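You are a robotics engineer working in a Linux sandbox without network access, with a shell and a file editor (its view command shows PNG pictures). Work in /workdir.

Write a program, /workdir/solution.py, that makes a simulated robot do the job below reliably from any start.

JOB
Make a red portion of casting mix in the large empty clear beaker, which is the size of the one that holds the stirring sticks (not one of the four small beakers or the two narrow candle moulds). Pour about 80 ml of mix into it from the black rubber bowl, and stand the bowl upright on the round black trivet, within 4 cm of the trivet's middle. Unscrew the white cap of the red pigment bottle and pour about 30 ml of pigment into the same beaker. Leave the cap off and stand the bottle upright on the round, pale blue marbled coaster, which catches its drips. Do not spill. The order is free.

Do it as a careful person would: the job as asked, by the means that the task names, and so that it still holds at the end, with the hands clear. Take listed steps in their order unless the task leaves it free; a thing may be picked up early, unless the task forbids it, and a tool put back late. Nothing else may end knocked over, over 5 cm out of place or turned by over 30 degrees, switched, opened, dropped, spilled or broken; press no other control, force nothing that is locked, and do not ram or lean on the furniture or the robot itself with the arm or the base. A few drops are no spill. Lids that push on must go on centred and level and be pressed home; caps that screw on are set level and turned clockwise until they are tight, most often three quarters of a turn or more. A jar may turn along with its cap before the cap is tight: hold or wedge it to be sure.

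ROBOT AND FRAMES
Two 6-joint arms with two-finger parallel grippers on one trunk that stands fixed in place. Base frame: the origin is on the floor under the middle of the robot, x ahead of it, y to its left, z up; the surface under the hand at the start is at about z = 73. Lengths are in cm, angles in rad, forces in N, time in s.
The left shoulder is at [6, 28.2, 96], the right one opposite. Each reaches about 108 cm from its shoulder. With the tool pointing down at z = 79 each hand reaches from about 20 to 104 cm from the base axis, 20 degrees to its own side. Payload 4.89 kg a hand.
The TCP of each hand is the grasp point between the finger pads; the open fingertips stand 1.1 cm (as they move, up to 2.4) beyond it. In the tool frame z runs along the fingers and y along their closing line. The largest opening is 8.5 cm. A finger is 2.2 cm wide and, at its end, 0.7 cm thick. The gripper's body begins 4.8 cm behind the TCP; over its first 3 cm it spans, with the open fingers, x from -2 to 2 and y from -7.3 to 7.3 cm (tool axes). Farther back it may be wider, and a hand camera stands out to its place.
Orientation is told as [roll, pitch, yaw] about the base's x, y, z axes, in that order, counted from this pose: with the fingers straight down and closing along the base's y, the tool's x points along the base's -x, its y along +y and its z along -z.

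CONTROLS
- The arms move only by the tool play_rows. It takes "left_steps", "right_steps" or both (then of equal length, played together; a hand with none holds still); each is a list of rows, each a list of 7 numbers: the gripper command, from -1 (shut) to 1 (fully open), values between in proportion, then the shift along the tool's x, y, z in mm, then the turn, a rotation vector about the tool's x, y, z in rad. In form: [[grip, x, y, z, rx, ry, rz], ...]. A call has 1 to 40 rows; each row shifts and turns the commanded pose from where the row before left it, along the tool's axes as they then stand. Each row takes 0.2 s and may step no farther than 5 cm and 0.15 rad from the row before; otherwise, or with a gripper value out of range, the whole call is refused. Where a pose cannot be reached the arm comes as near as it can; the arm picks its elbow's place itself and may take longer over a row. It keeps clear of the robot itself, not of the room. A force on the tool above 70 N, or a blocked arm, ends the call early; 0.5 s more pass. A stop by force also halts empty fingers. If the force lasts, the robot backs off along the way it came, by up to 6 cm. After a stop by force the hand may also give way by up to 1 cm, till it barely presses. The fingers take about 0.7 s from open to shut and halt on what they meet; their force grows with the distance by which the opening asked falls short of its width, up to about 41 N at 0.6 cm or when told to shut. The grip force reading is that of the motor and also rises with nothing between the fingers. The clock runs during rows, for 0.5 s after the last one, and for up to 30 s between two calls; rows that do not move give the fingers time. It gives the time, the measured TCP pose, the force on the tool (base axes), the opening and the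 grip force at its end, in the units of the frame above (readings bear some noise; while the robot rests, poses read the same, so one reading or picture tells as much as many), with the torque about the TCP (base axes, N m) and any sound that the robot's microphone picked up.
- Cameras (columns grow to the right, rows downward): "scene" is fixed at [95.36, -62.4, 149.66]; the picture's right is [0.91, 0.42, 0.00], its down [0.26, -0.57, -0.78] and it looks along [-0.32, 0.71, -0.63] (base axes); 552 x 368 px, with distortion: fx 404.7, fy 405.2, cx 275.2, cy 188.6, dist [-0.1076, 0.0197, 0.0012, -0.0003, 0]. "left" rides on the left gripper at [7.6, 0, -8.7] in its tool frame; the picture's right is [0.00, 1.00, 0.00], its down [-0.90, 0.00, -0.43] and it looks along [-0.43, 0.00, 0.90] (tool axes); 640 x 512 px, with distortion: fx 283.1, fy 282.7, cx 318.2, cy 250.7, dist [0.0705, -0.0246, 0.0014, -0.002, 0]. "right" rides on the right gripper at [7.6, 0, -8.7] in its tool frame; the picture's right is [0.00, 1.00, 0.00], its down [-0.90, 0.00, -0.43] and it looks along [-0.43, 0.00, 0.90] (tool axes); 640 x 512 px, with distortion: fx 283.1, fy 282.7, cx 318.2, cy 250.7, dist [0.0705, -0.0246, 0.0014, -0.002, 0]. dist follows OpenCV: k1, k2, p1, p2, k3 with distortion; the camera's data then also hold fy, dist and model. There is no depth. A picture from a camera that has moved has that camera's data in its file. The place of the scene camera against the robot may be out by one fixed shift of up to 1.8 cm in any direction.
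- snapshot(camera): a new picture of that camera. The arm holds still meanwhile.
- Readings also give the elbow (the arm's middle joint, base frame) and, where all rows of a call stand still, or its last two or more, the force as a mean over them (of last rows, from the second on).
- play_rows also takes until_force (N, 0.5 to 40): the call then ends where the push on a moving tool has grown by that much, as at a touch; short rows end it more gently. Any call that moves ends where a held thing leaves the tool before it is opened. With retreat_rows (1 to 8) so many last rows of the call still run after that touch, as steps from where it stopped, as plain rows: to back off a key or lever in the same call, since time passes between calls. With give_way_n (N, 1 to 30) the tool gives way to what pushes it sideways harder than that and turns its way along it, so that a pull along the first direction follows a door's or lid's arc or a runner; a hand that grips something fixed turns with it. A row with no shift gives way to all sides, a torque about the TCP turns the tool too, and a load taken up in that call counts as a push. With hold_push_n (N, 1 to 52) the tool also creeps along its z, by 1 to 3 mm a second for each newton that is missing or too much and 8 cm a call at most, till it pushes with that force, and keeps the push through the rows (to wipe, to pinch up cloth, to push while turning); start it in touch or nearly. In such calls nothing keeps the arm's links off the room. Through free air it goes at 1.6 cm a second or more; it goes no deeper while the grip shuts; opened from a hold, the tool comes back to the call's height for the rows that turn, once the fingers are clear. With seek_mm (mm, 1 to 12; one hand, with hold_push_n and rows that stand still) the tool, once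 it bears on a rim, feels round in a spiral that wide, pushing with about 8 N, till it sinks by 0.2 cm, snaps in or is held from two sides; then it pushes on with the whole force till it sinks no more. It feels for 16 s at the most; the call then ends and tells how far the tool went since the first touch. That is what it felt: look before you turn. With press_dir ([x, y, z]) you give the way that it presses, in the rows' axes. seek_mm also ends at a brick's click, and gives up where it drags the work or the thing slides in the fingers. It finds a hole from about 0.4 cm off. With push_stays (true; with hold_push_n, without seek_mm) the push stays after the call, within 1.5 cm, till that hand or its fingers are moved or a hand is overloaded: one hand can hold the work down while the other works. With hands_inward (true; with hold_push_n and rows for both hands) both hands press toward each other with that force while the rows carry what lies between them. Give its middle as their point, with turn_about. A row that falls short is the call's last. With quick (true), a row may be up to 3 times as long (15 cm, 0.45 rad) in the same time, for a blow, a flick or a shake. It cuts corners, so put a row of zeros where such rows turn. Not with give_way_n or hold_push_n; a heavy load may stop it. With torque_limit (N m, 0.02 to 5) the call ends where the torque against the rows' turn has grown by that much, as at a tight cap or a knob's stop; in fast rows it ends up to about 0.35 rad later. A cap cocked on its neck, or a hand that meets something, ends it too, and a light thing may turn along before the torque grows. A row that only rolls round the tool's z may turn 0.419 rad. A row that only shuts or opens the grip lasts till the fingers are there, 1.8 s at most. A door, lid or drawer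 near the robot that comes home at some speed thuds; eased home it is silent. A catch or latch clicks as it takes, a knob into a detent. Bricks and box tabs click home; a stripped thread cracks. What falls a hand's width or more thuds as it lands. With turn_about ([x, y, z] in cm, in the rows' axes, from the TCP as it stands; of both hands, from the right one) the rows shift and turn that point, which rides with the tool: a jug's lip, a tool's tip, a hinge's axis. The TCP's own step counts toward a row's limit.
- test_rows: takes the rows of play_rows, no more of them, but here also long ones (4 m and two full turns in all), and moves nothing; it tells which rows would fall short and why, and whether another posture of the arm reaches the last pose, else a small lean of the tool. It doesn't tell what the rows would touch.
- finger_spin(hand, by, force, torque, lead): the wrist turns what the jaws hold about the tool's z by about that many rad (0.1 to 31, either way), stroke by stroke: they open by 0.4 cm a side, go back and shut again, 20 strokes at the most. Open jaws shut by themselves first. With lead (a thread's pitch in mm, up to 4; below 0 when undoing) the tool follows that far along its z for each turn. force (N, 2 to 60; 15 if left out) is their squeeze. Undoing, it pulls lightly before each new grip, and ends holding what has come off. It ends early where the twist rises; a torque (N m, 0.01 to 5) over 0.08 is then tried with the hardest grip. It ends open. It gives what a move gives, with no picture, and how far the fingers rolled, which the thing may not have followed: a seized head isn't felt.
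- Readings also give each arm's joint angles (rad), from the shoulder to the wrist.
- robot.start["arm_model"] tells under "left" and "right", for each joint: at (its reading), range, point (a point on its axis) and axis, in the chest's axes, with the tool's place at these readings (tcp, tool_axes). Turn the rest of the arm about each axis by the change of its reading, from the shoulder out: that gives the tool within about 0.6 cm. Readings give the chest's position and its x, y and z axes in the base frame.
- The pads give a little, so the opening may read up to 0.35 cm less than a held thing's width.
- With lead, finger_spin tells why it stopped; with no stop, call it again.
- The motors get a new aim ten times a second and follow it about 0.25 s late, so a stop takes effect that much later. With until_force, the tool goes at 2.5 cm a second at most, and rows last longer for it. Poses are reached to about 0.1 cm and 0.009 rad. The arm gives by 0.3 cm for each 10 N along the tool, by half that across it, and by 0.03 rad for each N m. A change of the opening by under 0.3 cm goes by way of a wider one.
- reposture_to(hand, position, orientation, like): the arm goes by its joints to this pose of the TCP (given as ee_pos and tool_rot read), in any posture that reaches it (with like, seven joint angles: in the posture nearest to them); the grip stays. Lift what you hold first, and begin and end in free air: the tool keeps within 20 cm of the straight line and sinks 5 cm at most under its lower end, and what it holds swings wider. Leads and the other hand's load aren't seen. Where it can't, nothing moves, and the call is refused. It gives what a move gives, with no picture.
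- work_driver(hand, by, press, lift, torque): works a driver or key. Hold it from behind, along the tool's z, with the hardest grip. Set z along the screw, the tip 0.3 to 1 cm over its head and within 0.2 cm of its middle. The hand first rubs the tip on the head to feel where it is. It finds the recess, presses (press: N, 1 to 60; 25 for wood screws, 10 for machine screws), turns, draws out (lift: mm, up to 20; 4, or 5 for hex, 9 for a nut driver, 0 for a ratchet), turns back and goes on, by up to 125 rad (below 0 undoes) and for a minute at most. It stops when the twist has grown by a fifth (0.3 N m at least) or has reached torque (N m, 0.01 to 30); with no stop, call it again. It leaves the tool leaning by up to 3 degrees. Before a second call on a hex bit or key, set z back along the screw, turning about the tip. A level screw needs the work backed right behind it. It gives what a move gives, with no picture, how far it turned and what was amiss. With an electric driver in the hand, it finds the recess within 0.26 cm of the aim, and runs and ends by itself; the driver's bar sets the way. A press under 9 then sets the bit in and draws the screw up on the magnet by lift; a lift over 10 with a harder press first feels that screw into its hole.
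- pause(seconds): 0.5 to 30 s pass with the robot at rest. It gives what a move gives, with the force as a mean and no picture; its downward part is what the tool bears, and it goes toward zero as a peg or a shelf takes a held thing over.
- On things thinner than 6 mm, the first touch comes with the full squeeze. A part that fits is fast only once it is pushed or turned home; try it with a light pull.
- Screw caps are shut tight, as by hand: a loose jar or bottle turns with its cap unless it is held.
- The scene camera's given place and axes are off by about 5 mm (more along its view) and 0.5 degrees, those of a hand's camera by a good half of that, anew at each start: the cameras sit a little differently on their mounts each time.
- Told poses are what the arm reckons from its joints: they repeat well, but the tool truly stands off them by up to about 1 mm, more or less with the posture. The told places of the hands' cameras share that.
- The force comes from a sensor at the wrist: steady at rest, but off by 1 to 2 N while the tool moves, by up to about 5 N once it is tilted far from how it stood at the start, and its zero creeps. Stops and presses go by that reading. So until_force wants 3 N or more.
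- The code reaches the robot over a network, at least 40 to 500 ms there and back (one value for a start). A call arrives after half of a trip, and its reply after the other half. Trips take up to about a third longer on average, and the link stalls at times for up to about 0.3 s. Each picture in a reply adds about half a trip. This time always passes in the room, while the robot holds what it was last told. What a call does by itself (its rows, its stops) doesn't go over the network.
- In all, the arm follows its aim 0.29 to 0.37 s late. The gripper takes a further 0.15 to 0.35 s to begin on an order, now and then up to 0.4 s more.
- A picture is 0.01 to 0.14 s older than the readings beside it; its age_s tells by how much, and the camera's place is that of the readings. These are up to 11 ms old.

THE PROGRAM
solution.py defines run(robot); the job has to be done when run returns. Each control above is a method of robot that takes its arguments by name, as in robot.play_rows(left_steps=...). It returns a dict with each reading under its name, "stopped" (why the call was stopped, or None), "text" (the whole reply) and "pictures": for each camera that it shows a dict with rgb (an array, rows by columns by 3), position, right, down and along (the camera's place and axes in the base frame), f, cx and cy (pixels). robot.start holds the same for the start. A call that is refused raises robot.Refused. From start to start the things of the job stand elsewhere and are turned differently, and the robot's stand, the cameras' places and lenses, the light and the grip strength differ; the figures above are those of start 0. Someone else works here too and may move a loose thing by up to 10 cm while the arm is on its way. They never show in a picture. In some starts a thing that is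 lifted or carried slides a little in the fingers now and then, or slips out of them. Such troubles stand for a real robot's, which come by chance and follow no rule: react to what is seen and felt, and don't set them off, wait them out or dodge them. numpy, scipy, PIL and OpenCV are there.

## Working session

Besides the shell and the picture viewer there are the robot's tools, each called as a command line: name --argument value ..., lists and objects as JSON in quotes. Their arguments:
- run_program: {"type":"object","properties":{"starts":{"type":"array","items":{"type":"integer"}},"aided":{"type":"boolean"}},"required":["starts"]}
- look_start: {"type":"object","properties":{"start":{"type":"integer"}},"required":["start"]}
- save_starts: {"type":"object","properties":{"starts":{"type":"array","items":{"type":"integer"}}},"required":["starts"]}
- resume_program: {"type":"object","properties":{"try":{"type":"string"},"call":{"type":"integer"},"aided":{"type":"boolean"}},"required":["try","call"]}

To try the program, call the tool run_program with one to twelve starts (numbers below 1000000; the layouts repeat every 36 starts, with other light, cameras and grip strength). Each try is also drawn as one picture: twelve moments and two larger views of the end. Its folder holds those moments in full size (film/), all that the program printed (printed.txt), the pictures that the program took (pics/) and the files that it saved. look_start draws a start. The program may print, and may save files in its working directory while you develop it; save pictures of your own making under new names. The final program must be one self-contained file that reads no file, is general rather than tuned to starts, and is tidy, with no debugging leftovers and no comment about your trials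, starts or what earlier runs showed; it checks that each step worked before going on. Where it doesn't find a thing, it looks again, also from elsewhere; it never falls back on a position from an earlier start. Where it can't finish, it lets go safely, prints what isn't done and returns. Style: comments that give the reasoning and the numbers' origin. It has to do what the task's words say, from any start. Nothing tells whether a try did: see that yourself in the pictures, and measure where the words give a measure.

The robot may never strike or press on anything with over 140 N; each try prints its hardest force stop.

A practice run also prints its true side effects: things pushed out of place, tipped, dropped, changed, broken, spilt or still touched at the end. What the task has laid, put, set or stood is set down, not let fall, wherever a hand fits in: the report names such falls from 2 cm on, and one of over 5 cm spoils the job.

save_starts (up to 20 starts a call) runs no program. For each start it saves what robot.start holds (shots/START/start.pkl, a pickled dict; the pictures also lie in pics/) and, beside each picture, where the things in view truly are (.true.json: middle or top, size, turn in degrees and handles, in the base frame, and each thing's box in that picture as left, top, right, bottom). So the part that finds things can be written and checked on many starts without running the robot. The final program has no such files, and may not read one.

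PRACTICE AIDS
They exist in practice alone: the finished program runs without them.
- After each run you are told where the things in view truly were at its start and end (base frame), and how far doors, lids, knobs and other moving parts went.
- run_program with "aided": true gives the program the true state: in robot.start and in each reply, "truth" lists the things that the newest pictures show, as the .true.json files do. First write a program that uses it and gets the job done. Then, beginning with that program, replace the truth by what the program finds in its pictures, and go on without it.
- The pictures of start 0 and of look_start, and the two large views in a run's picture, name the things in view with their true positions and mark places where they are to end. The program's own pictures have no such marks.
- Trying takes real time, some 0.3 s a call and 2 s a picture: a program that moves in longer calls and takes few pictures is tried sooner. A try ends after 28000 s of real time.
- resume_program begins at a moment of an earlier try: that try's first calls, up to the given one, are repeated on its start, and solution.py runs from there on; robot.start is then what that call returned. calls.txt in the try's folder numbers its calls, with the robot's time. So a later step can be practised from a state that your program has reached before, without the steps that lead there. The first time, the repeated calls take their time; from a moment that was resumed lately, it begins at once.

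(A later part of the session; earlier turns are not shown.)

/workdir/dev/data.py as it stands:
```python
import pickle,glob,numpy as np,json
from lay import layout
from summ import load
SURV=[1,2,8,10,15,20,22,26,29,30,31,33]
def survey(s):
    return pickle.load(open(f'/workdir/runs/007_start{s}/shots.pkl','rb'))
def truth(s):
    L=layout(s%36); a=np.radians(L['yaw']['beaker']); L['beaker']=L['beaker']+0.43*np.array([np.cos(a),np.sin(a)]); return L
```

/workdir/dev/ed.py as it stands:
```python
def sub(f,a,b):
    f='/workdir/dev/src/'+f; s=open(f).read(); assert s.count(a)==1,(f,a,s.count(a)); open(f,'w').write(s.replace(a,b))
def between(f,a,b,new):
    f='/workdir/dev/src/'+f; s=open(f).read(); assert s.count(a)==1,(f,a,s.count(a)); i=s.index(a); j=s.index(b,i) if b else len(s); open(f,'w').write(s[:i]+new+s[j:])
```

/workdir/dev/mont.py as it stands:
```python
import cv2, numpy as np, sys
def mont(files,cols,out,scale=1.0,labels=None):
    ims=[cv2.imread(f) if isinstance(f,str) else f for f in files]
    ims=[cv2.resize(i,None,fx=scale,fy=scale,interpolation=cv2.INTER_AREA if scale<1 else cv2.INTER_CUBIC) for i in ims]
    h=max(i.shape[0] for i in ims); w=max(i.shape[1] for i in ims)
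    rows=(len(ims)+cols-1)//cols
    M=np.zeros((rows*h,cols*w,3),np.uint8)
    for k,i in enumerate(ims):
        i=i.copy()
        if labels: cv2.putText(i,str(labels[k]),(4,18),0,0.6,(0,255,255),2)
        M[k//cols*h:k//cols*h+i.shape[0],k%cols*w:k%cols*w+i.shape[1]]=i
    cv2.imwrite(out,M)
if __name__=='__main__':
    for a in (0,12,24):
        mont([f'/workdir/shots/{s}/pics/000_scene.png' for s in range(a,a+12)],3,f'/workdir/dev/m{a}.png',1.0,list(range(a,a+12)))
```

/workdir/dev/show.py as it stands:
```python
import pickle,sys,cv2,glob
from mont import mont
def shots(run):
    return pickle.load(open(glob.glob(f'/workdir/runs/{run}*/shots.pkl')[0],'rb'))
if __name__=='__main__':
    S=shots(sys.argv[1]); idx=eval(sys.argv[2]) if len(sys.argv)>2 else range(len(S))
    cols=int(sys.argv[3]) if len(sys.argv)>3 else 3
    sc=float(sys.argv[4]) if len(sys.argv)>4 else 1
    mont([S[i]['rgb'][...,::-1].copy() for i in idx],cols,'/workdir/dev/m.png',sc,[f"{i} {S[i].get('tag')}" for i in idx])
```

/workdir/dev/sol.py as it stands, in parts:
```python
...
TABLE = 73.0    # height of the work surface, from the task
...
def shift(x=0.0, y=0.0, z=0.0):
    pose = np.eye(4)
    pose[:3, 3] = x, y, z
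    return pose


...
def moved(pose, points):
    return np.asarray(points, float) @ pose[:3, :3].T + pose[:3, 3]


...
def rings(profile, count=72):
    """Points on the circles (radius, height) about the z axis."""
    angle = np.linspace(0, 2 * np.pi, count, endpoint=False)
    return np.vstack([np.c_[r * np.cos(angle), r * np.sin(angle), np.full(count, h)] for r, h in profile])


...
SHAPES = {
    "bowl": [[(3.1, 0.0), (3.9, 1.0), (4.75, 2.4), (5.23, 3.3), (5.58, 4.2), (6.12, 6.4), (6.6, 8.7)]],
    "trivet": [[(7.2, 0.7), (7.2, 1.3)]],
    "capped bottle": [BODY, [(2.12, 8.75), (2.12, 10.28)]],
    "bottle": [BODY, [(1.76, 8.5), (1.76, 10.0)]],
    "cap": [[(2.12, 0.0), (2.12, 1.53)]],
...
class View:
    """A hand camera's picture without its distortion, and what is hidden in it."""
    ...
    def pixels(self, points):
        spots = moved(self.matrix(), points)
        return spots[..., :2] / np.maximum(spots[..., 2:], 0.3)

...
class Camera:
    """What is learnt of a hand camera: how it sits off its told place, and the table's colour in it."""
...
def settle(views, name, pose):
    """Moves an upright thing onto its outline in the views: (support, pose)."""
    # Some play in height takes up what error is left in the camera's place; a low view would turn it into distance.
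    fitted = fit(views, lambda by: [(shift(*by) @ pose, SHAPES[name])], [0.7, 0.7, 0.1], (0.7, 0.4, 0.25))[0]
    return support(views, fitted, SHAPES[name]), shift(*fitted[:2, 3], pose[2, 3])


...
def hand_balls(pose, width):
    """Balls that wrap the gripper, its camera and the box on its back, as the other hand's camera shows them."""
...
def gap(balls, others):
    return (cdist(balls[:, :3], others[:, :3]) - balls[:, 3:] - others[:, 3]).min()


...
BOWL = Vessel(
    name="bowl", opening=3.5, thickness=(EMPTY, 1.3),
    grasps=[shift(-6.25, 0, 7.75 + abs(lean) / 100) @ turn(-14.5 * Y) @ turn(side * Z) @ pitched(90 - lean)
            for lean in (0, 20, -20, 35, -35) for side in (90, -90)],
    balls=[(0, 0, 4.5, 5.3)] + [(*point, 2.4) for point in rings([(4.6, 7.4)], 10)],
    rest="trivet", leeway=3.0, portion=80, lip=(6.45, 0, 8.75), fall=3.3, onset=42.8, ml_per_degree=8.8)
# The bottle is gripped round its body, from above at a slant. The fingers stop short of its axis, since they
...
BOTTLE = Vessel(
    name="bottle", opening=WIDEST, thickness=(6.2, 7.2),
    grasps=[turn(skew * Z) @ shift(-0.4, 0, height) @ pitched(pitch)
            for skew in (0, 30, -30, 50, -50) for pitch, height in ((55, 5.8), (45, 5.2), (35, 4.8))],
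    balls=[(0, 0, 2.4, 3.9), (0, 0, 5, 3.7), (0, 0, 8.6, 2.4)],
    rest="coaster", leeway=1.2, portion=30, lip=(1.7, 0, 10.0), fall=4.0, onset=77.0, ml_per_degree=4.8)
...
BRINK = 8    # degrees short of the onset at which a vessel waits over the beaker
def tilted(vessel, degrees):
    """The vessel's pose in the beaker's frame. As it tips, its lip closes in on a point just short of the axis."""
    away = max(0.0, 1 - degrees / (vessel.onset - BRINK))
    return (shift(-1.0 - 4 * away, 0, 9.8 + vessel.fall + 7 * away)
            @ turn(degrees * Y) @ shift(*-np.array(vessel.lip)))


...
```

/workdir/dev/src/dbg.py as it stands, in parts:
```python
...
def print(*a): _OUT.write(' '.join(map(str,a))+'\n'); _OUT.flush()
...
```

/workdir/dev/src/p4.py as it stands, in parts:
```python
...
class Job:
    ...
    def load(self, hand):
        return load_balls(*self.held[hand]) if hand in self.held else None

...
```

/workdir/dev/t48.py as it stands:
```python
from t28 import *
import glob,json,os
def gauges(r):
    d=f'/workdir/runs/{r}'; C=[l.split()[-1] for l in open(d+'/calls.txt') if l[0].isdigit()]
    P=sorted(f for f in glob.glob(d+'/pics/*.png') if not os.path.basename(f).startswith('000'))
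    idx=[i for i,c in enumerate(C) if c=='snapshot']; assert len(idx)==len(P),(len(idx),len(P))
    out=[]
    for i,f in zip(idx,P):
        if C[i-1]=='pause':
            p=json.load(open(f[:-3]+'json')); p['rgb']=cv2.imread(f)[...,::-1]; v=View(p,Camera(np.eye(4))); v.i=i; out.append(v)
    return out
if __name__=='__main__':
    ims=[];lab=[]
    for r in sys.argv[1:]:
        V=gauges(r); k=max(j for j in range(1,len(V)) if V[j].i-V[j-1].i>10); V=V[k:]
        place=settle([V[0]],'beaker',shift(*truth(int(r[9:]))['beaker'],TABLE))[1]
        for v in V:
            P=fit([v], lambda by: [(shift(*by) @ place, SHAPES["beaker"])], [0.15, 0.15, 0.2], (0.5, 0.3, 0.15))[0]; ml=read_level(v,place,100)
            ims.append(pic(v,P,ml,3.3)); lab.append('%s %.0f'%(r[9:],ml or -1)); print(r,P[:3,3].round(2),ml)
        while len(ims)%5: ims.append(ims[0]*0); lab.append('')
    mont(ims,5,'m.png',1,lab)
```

View /workdir/dev/m.png

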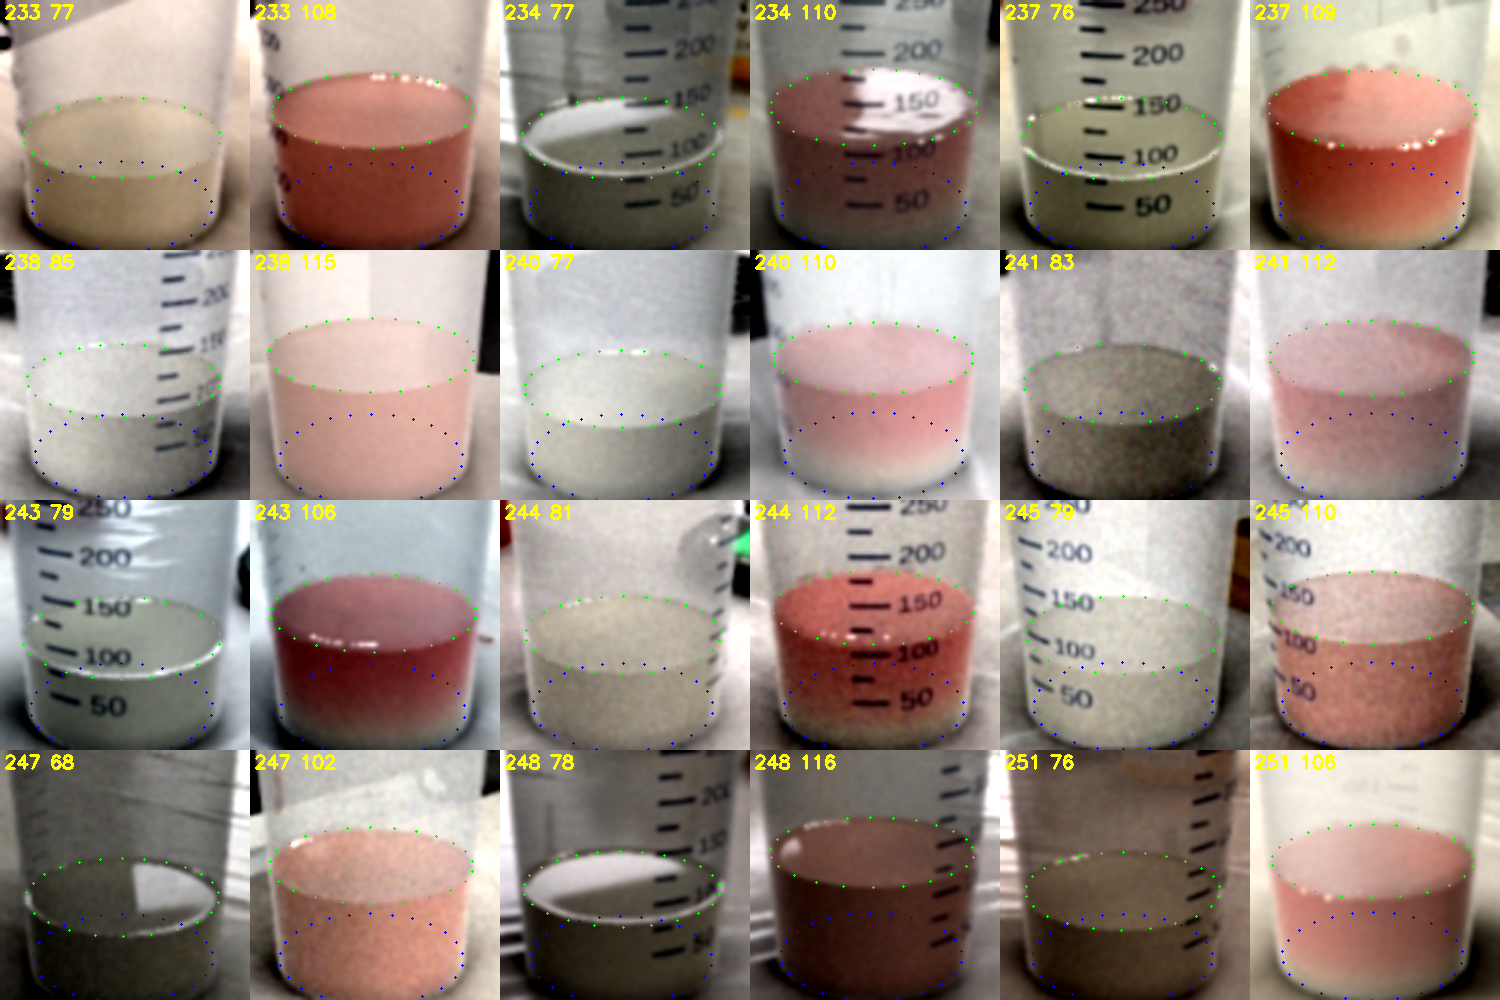

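```bash
cd /workdir/dev; python3 - <<'E'
import glob,cv2,os
from mont import mont
D=sorted(glob.glob('/workdir/runs/022_*')); ims=[cv2.imread(sorted(glob.glob(d+'/film/*.png'))[-1]) for d in D]; print(ims[0].shape)
mont(ims,3,'m.png',520/ims[0].shape[1],[d[-3:] for d in D])
P=[f for f in sorted(glob.glob('/workdir/runs/022_start240/pics/*.png')) if not os.path.basename(f).startswith('000')]
mont(P[15:27],4,'m2.png',.6,[os.path.basename(f) for f in P[15:27]])
E
sed -n 24,62p /workdir/runs/022_start240/calls.txt | tr '\n' ';'
```

```text
(400, 640, 3)
24 29.2 s play_rows;25 29.3 s snapshot;26 29.5 s snapshot;27 32.7 s play_rows;28 48.8 s play_rows;29 48.9 s snapshot;30 51.5 s play_rows;31 51.6 s snapshot;32 56.5 s play_rows;33 58.0 s play_rows;34 60.4 s play_rows;35 60.5 s snapshot;36 66.9 s play_rows;37 70.6 s play_rows;38 70.7 s snapshot;39 73.1 s play_rows;40 73.2 s snapshot;41 73.4 s snapshot;42 77.5 s play_rows;43 79.6 s pause;44 79.7 s snapshot;45 79.9 s snapshot;46 85.9 s play_rows;47 89.0 s pause;48 91.9 s play_rows;49 94.0 s pause;50 94.1 s snapshot;51 94.3 s snapshot;52 98.4 s play_rows;53 100.0 s pause;54 102.7 s play_rows;55 105.4 s play_rows;56 108.5 s play_rows;57 113.0 s play_rows;58 113.0 s snapshot;59 115.1 s play_rows;60 123.8 s play_rows;61 125.0 s play_rows;62 126.3 s play_rows;
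```

View /workdir/dev/m.png

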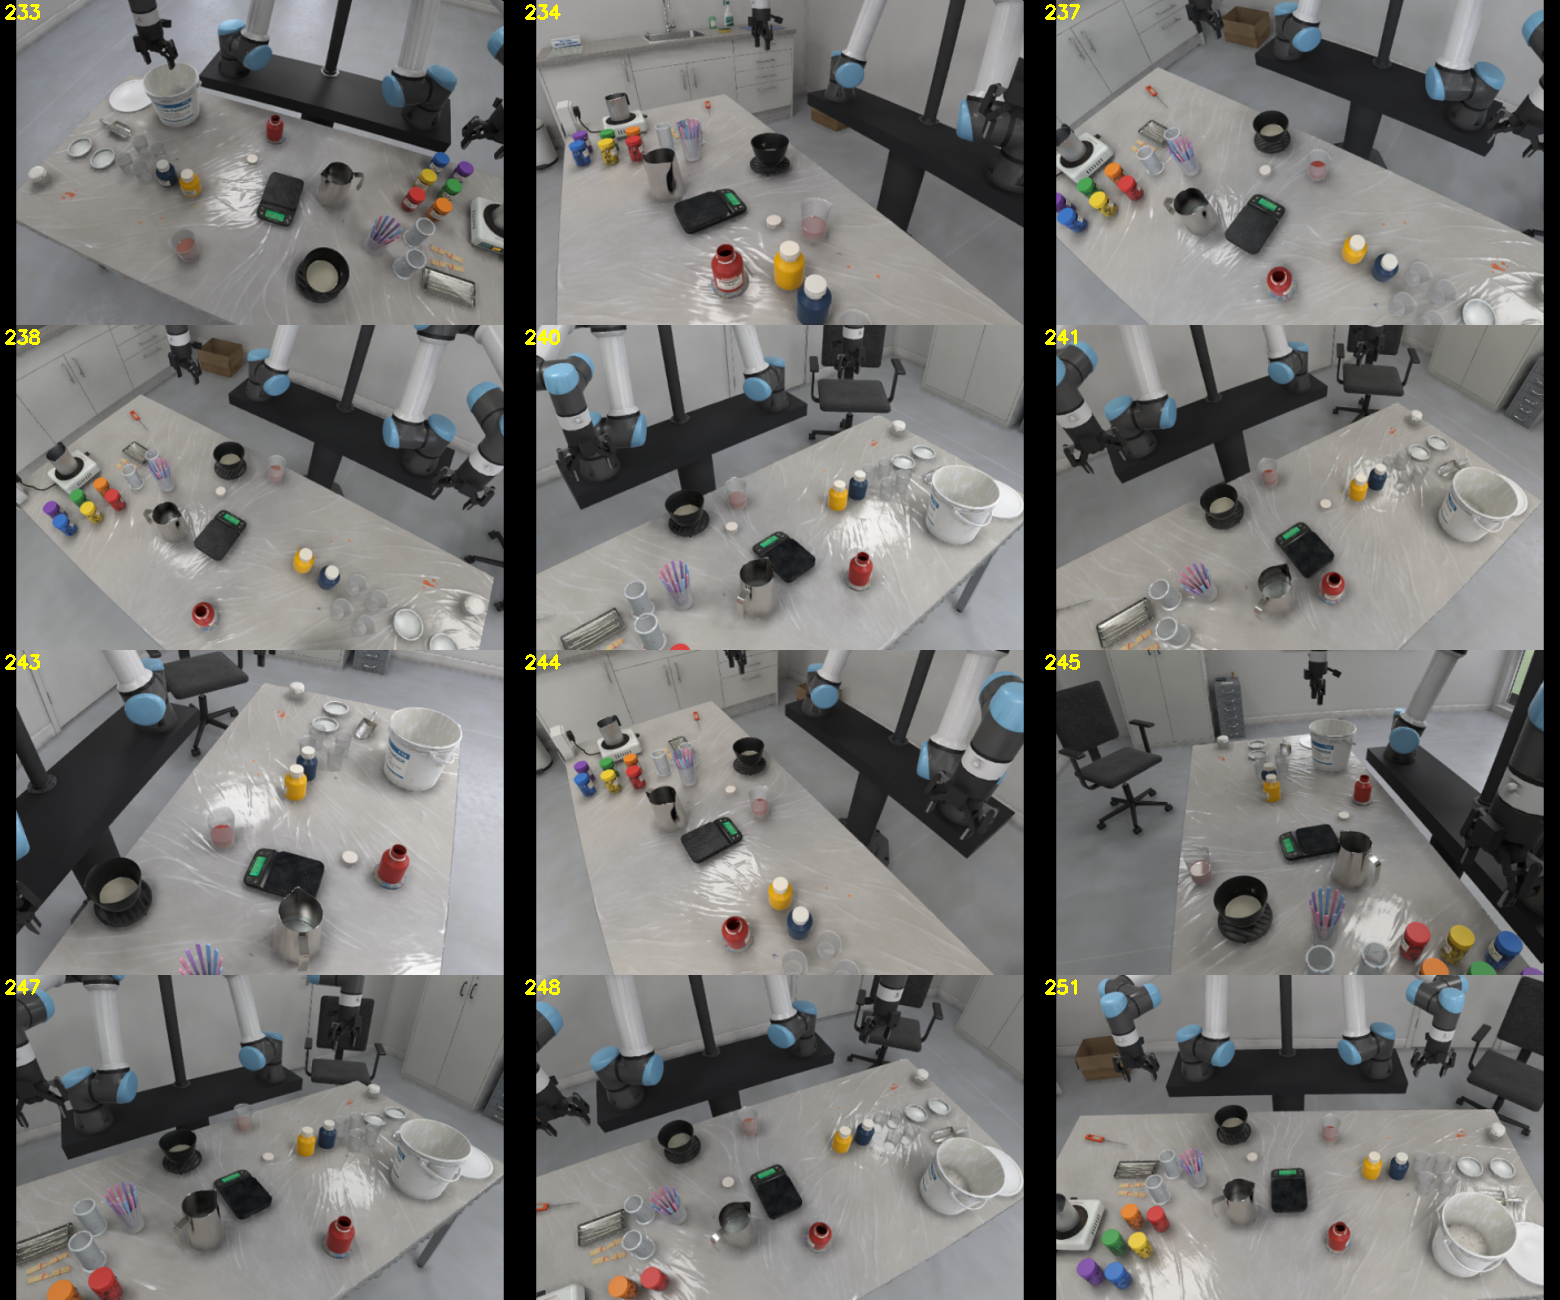

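View /workdir/dev/m2.png

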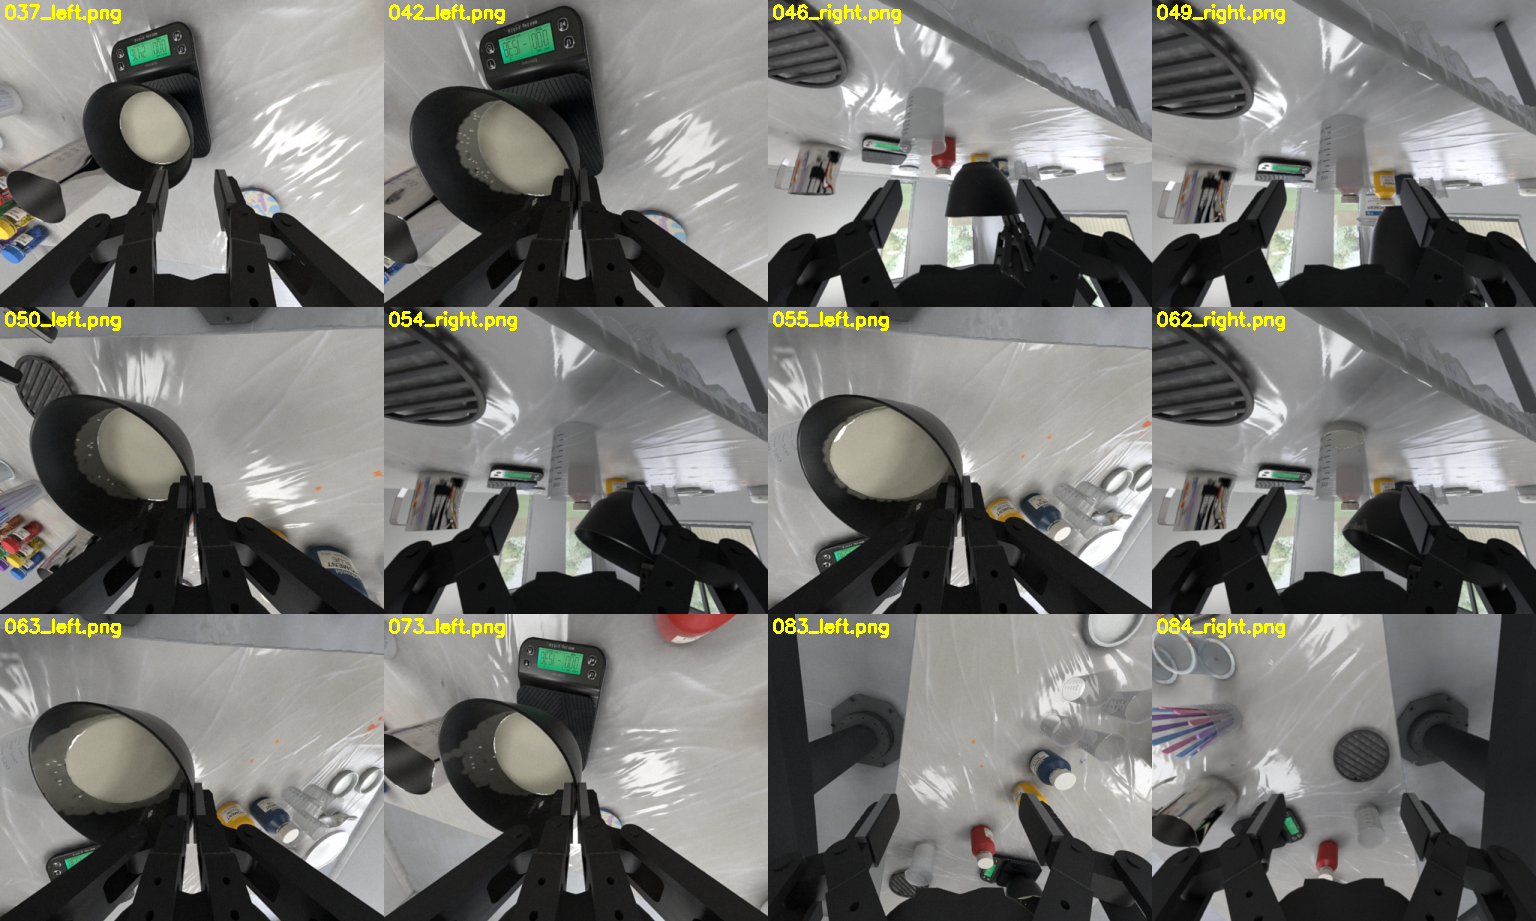

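```bash
cd /workdir/dev; cat > t50.py <<'E'
from t48 import *
r=sys.argv[1]; d=f'/workdir/runs/{r}'; C=[l.split()[-1] for l in open(d+'/calls.txt') if l[0].isdigit()]
P=sorted(f for f in glob.glob(d+'/pics/*.png') if not os.path.basename(f).startswith('000'))
idx=[i for i,c in enumerate(C) if c=='snapshot']; g=[k for k,i in enumerate(idx) if C[i-1]=='pause']
g=sorted(set(g+[k-2 for k in g])); ims=[];lab=[]
for k in g:
    p=json.load(open(P[k][:-3]+'json')); p['rgb']=cv2.imread(P[k])[...,::-1]; v=View(p,Camera(np.eye(4)))
    pl=settle([v],'beaker',shift(*truth(int(r[9:]))['beaker'],TABLE))[1]; print(k,pl[:2,3].round(2))
    c=v.pixels(np.r_[truth(int(r[9:]))['beaker'],TABLE+9]).astype(int); im=p['rgb'][c[1]-110:c[1]+90,c[0]-95:c[0]+95,::-1][::-1,::-1]
    ims.append(np.clip(im*1.4,0,255).astype(np.uint8)); lab.append(k)
mont(ims,4,'m.png',2,lab)
E
python3 t50.py 022_start233
```

```text
18 [ 88.73 -21.23]
20 [ 88.93 -21.49]
22 [ 88.73 -21.14]
24 [ 88.78 -21.23]
64 [ 88.88 -21.23]
66 [ 88.86 -21.23]
68 [ 88.82 -21.12]
70 [ 88.83 -21.12]
```

View /workdir/dev/m.png

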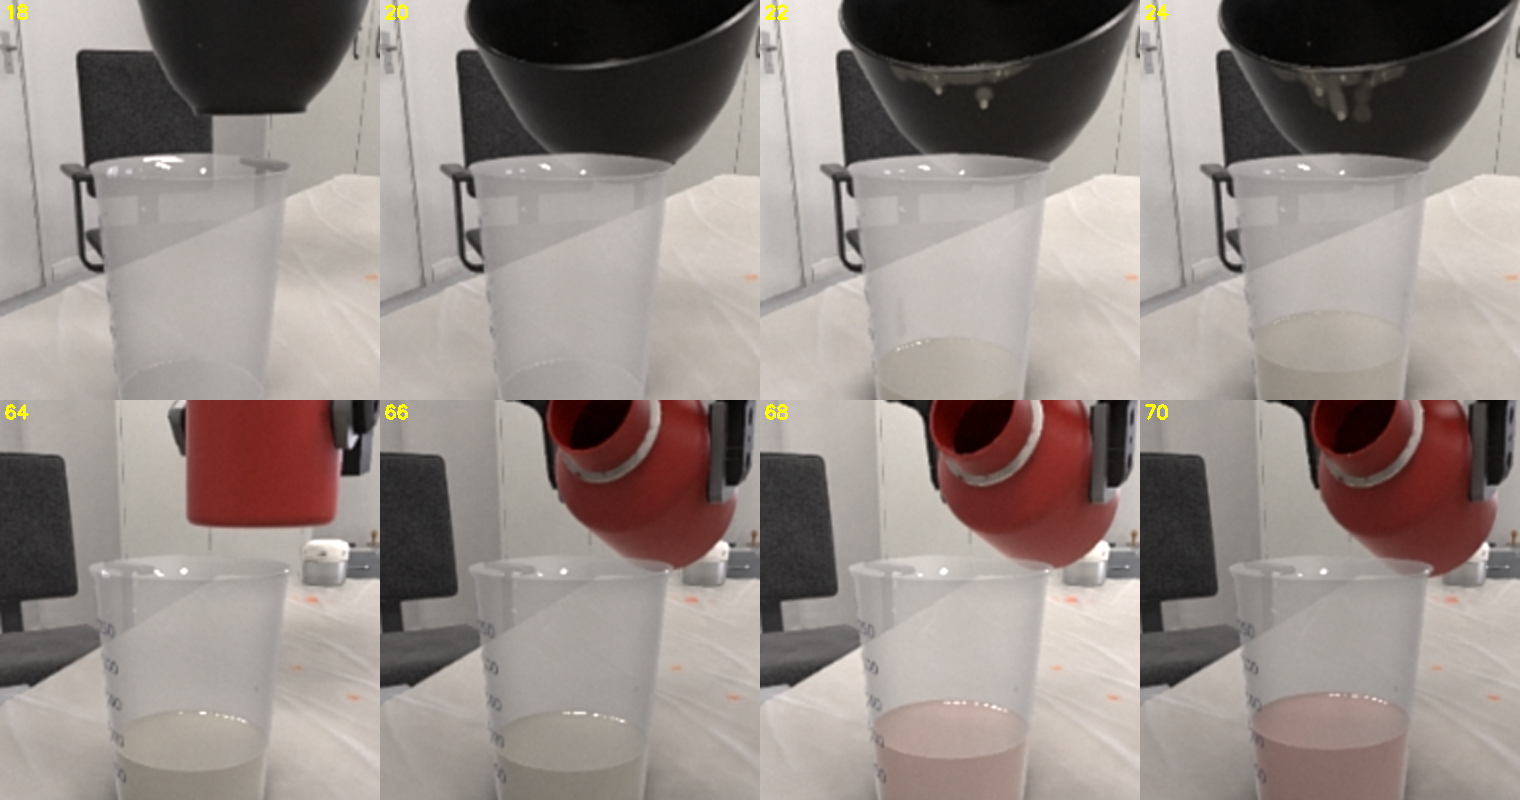

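```bash
cd /workdir/dev; cat > t51.py <<'E'
from vt import *
rim=rings([(3.77,9.72)],120); spout=rings([(4.6,9.72)],120)
def surf(n):
    out=[]
    for part in SHAPES[n]:
        P=np.array(part); 
        for a,b in zip(P,P[1:]): out+=[a+(b-a)*t for t in np.linspace(0,1,14)]
    return rings(out,48)
for V in (BOWL,BOTTLE):
    S=surf(V.name); A=np.arange(0,V.onset+V.portion/V.ml_per_degree+4,1.)
    d=[cdist(moved(tilted(V,a),S),rim).min() for a in A]; d2=[cdist(moved(tilted(V,a),S),spout).min() for a in A]
    print(V.name,'body',round(min(d),2),A[np.argmin(d)],'spout',round(min(d2),2),[(a,round(x,1)) for a,x in zip(A,d) if a%8==5 and a>28])
    for k,g in enumerate(V.grasps):
        R=np.c_[rim,np.zeros(len(rim))]; print('  ',k,round(min(gap(hand_balls(tilted(V,a)@g,V.thickness[1]-.5),R) for a in A),2),end='')
    print()
E
python3 t51.py | sed 's/np.float64//g'
```

```text
bowl body 0.48 35.0 spout 0.03 [((29.0), (1.3)), ((37.0), (0.6)), ((45.0), (1.2)), ((53.0), (1.8))]
   0 10.63   1 10.63   2 10.7   3 10.7   4 10.7   5 10.7   6 10.78   7 10.78   8 10.78   9 10.78
bottle body 0.68 5.0 spout 0.13 [((29.0), (1.9)), ((37.0), (2.0)), ((45.0), (2.0)), ((53.0), (1.8)), ((61.0), (1.5)), ((69.0), (1.1)), ((77.0), (1.7)), ((85.0), (2.2))]
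   0 4.02   1 4.09   2 4.14   3 2.18   4 2.32   5 2.42   6 2.18   7 2.32   8 2.42   9 1.02   10 1.24   11 1.4   12 1.02   13 1.24   14 1.4
```

```bash
cd /workdir/dev; cp /workdir/solution.py final_022.py; python3 - <<'E'
from ed import *
sub('p3.py','''    away = max(0.0, 1 - degrees / (vessel.onset - BRINK))
    return (shift(-1.0 - 4 * away, 0, 9.8 + vessel.fall + 7 * away)''','''    # It starts far enough back and up for its foot to clear the rim, 9.8 cm high, and is there before anything runs.
    away = max(0.0, 1 - degrees / (vessel.onset - BRINK / 2))
    return (shift(-1.0 - 5 * away, 0, 9.8 + vessel.fall + 8.5 * away)''')
sub('p3.py','fall=3.3','fall=3.6')
E
./build.sh final; awk 'length>120' sol.py; python3 t51.py | sed 's/np.float64//g'; tail -5 ks1.txt ks2.txt
(OMP_NUM_THREADS=1 python3 ks.py "list(range(0,36))+list(range(100,130))" > o2.txt 2>&1; echo finished >> o2.txt) & OMP_NUM_THREADS=1 python3 ks.py "range(36,100)"; wait; cat o2.txt
```

```text
bowl body 1.02 39.0 spout 0.57 [((29.0), (2.7)), ((37.0), (1.3)), ((45.0), (1.5)), ((53.0), (2.1))]
   0 11.17   1 11.17   2 11.24   3 11.24   4 11.24   5 11.24   6 11.32   7 11.32   8 11.32   9 11.32
bottle body 1.41 73.0 spout 1.17 [((29.0), (3.0)), ((37.0), (3.1)), ((45.0), (2.9)), ((53.0), (2.6)), ((61.0), (2.2)), ((69.0), (1.7)), ((77.0), (1.7)), ((85.0), (2.2))]
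   0 4.29   1 4.38   2 4.44   3 2.46   4 2.62   5 2.72   6 2.46   7 2.62   8 2.72   9 1.33   10 1.56   11 1.71   12 1.33   13 1.56   14 1.71
52 16 coaster [109.  -5.] ['serve', 'NOT']   
56 20 beaker [103.  -6.] ['serve', 'NOT']   
96 24 coaster [104.  -4.] ['serve', 'NOT']   
124 16 coaster [110. -16.] ['serve', 'NOT']   
finishedtail: option used in invalid context -- 5
```

```bash
cd /workdir/dev; cat ks1.txt ks2.txt; sed -n 1,40p mc.py; cp src/p3.py /tmp/p3_new.py; cp sol.py /tmp/sol_new.py; cp src_v2/p3.py src/p3.py; cp final_022.py sol.py; OMP_NUM_THREADS=1 python3 ks.py "[52,56,96,124]"; cp /tmp/p3_new.py src/p3.py; ./build.sh final; cmp sol.py /tmp/sol_new.py
```

```text
52 16 coaster [109.  -5.] ['serve', 'NOT']   
56 20 beaker [103.  -6.] ['serve', 'NOT']   
96 24 coaster [104.  -4.] ['serve', 'NOT']   
import time,sys
exec(open('/workdir/dev/sol.py').read())
from data import truth
CL=[(-9,0,7,3),(6,-16.2,6.5,14),(-10.2,31.1,3.5,10.3),(-9.7,41.1,3.5,10.3),(-12.2,50.4,3.2,7.5),(-2.3,49.4,3.2,7.5),(-11.1,58.4,3.2,7.5),(-1.7,57.9,3.2,7.5),(-7.7,-33.9,6,14.5),(-.7,-46.4,3.4,10),(-11,-45,3.4,10),(23,56.5,13,20)]
class R: start={}
def world(s,rng=None):
    T=truth(s); J=Job(R); P=J.planner
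    P.clutter=[(*(T['bowl']+T['sgn']*np.array(c[:2])),c[2],TABLE+c[3]) for c in CL]
    for n in ('bowl','beaker','trivet','capped bottle','coaster'): P.places[n]=shift(*T[n.split()[-1]],TABLE+2.9*(n=='bowl'))
    P.places['scale']=shift(*T['bowl'],TABLE); what=''
    if rng:
        n=rng.choice(['beaker','beaker','trivet','capped bottle','coaster'])
        posts=np.array(P.clutter+[P.post(k) for k in P.places if k!=n])
        for _ in range(200):
            a=rng.uniform(0,7); q=P.places[n][:2,3]+rng.uniform(5,10)*np.array([np.cos(a),np.sin(a)])
            if (norm(posts[:,:2]-q)-posts[:,2]-P.post(n)[2]).min()>1.5 and 24<q[0]<110: P.places[n]=shift(*q,TABLE); what=f'{n} {q.round()}'; break
    return J,what
def plan(J):
    P=J.planner; out=[J.choose_grasp(BOWL,P.top('trivet'),True)[0]]
    P.places['bowl']=P.top('trivet')
    J.pick=lambda *a: None; J.put_at=lambda h,spot: P.places.update({'capped bottle':spot})
    J.make_room(); w,h,_,_=P.uncapping(P.places['capped bottle']); out.append(w)
    P.places['bottle']=P.places.pop('capped bottle'); w,p=P.cap_spot(OTHER[h or 'left']); out.append(w); P.places['cap']=p
    out.append(J.choose_grasp(BOTTLE,P.top('coaster'),True)[0]); return np.round(out,1)
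if __name__=='__main__':
    for k in range(int(sys.argv[1]),int(sys.argv[2])):
        J,what=world(k%36,np.random.default_rng(k) if k>=36 else None); t=time.time(); o=plan(J)
        if o.min()<0: print(k,k%36,what,o,round(time.time()-t),flush=True)
52 16 coaster [109.  -5.] ['serve', 'NOT']   
56 20 beaker [103.  -6.] ['serve', 'NOT']   
96 24 coaster [104.  -4.] ['serve', 'NOT']   
124 16 coaster [110. -16.] ['serve', 'NOT']   
```

```bash
cd /workdir; wc -l solution.py; diff solution.py dev/final_022.py; grep -n "DEBUG\|debug\|imwrite\|open(" solution.py; python -c "import ast;ast.parse(open('solution.py').read())"
```

```text
1306 solution.py
585c585
<     rest="trivet", leeway=3.0, portion=80, lip=(6.45, 0, 8.75), fall=3.6, onset=42.8, ml_per_degree=8.8)
---
>     rest="trivet", leeway=3.0, portion=80, lip=(6.45, 0, 8.75), fall=3.3, onset=42.8, ml_per_degree=8.8)
611,613c611,612
<     # It starts far enough back and up for its foot to clear the rim, 9.8 cm high, and is there before anything runs.
<     away = max(0.0, 1 - degrees / (vessel.onset - BRINK / 2))
<     return (shift(-1.0 - 5 * away, 0, 9.8 + vessel.fall + 8.5 * away)
---
>     away = max(0.0, 1 - degrees / (vessel.onset - BRINK))
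>     return (shift(-1.0 - 4 * away, 0, 9.8 + vessel.fall + 7 * away)
412:def is_open(views, place):
955:            self.places[BOTTLE.name if is_open(chart.views, found[bottle]) else CAPPED.name] = self.places.pop(bottle)
```

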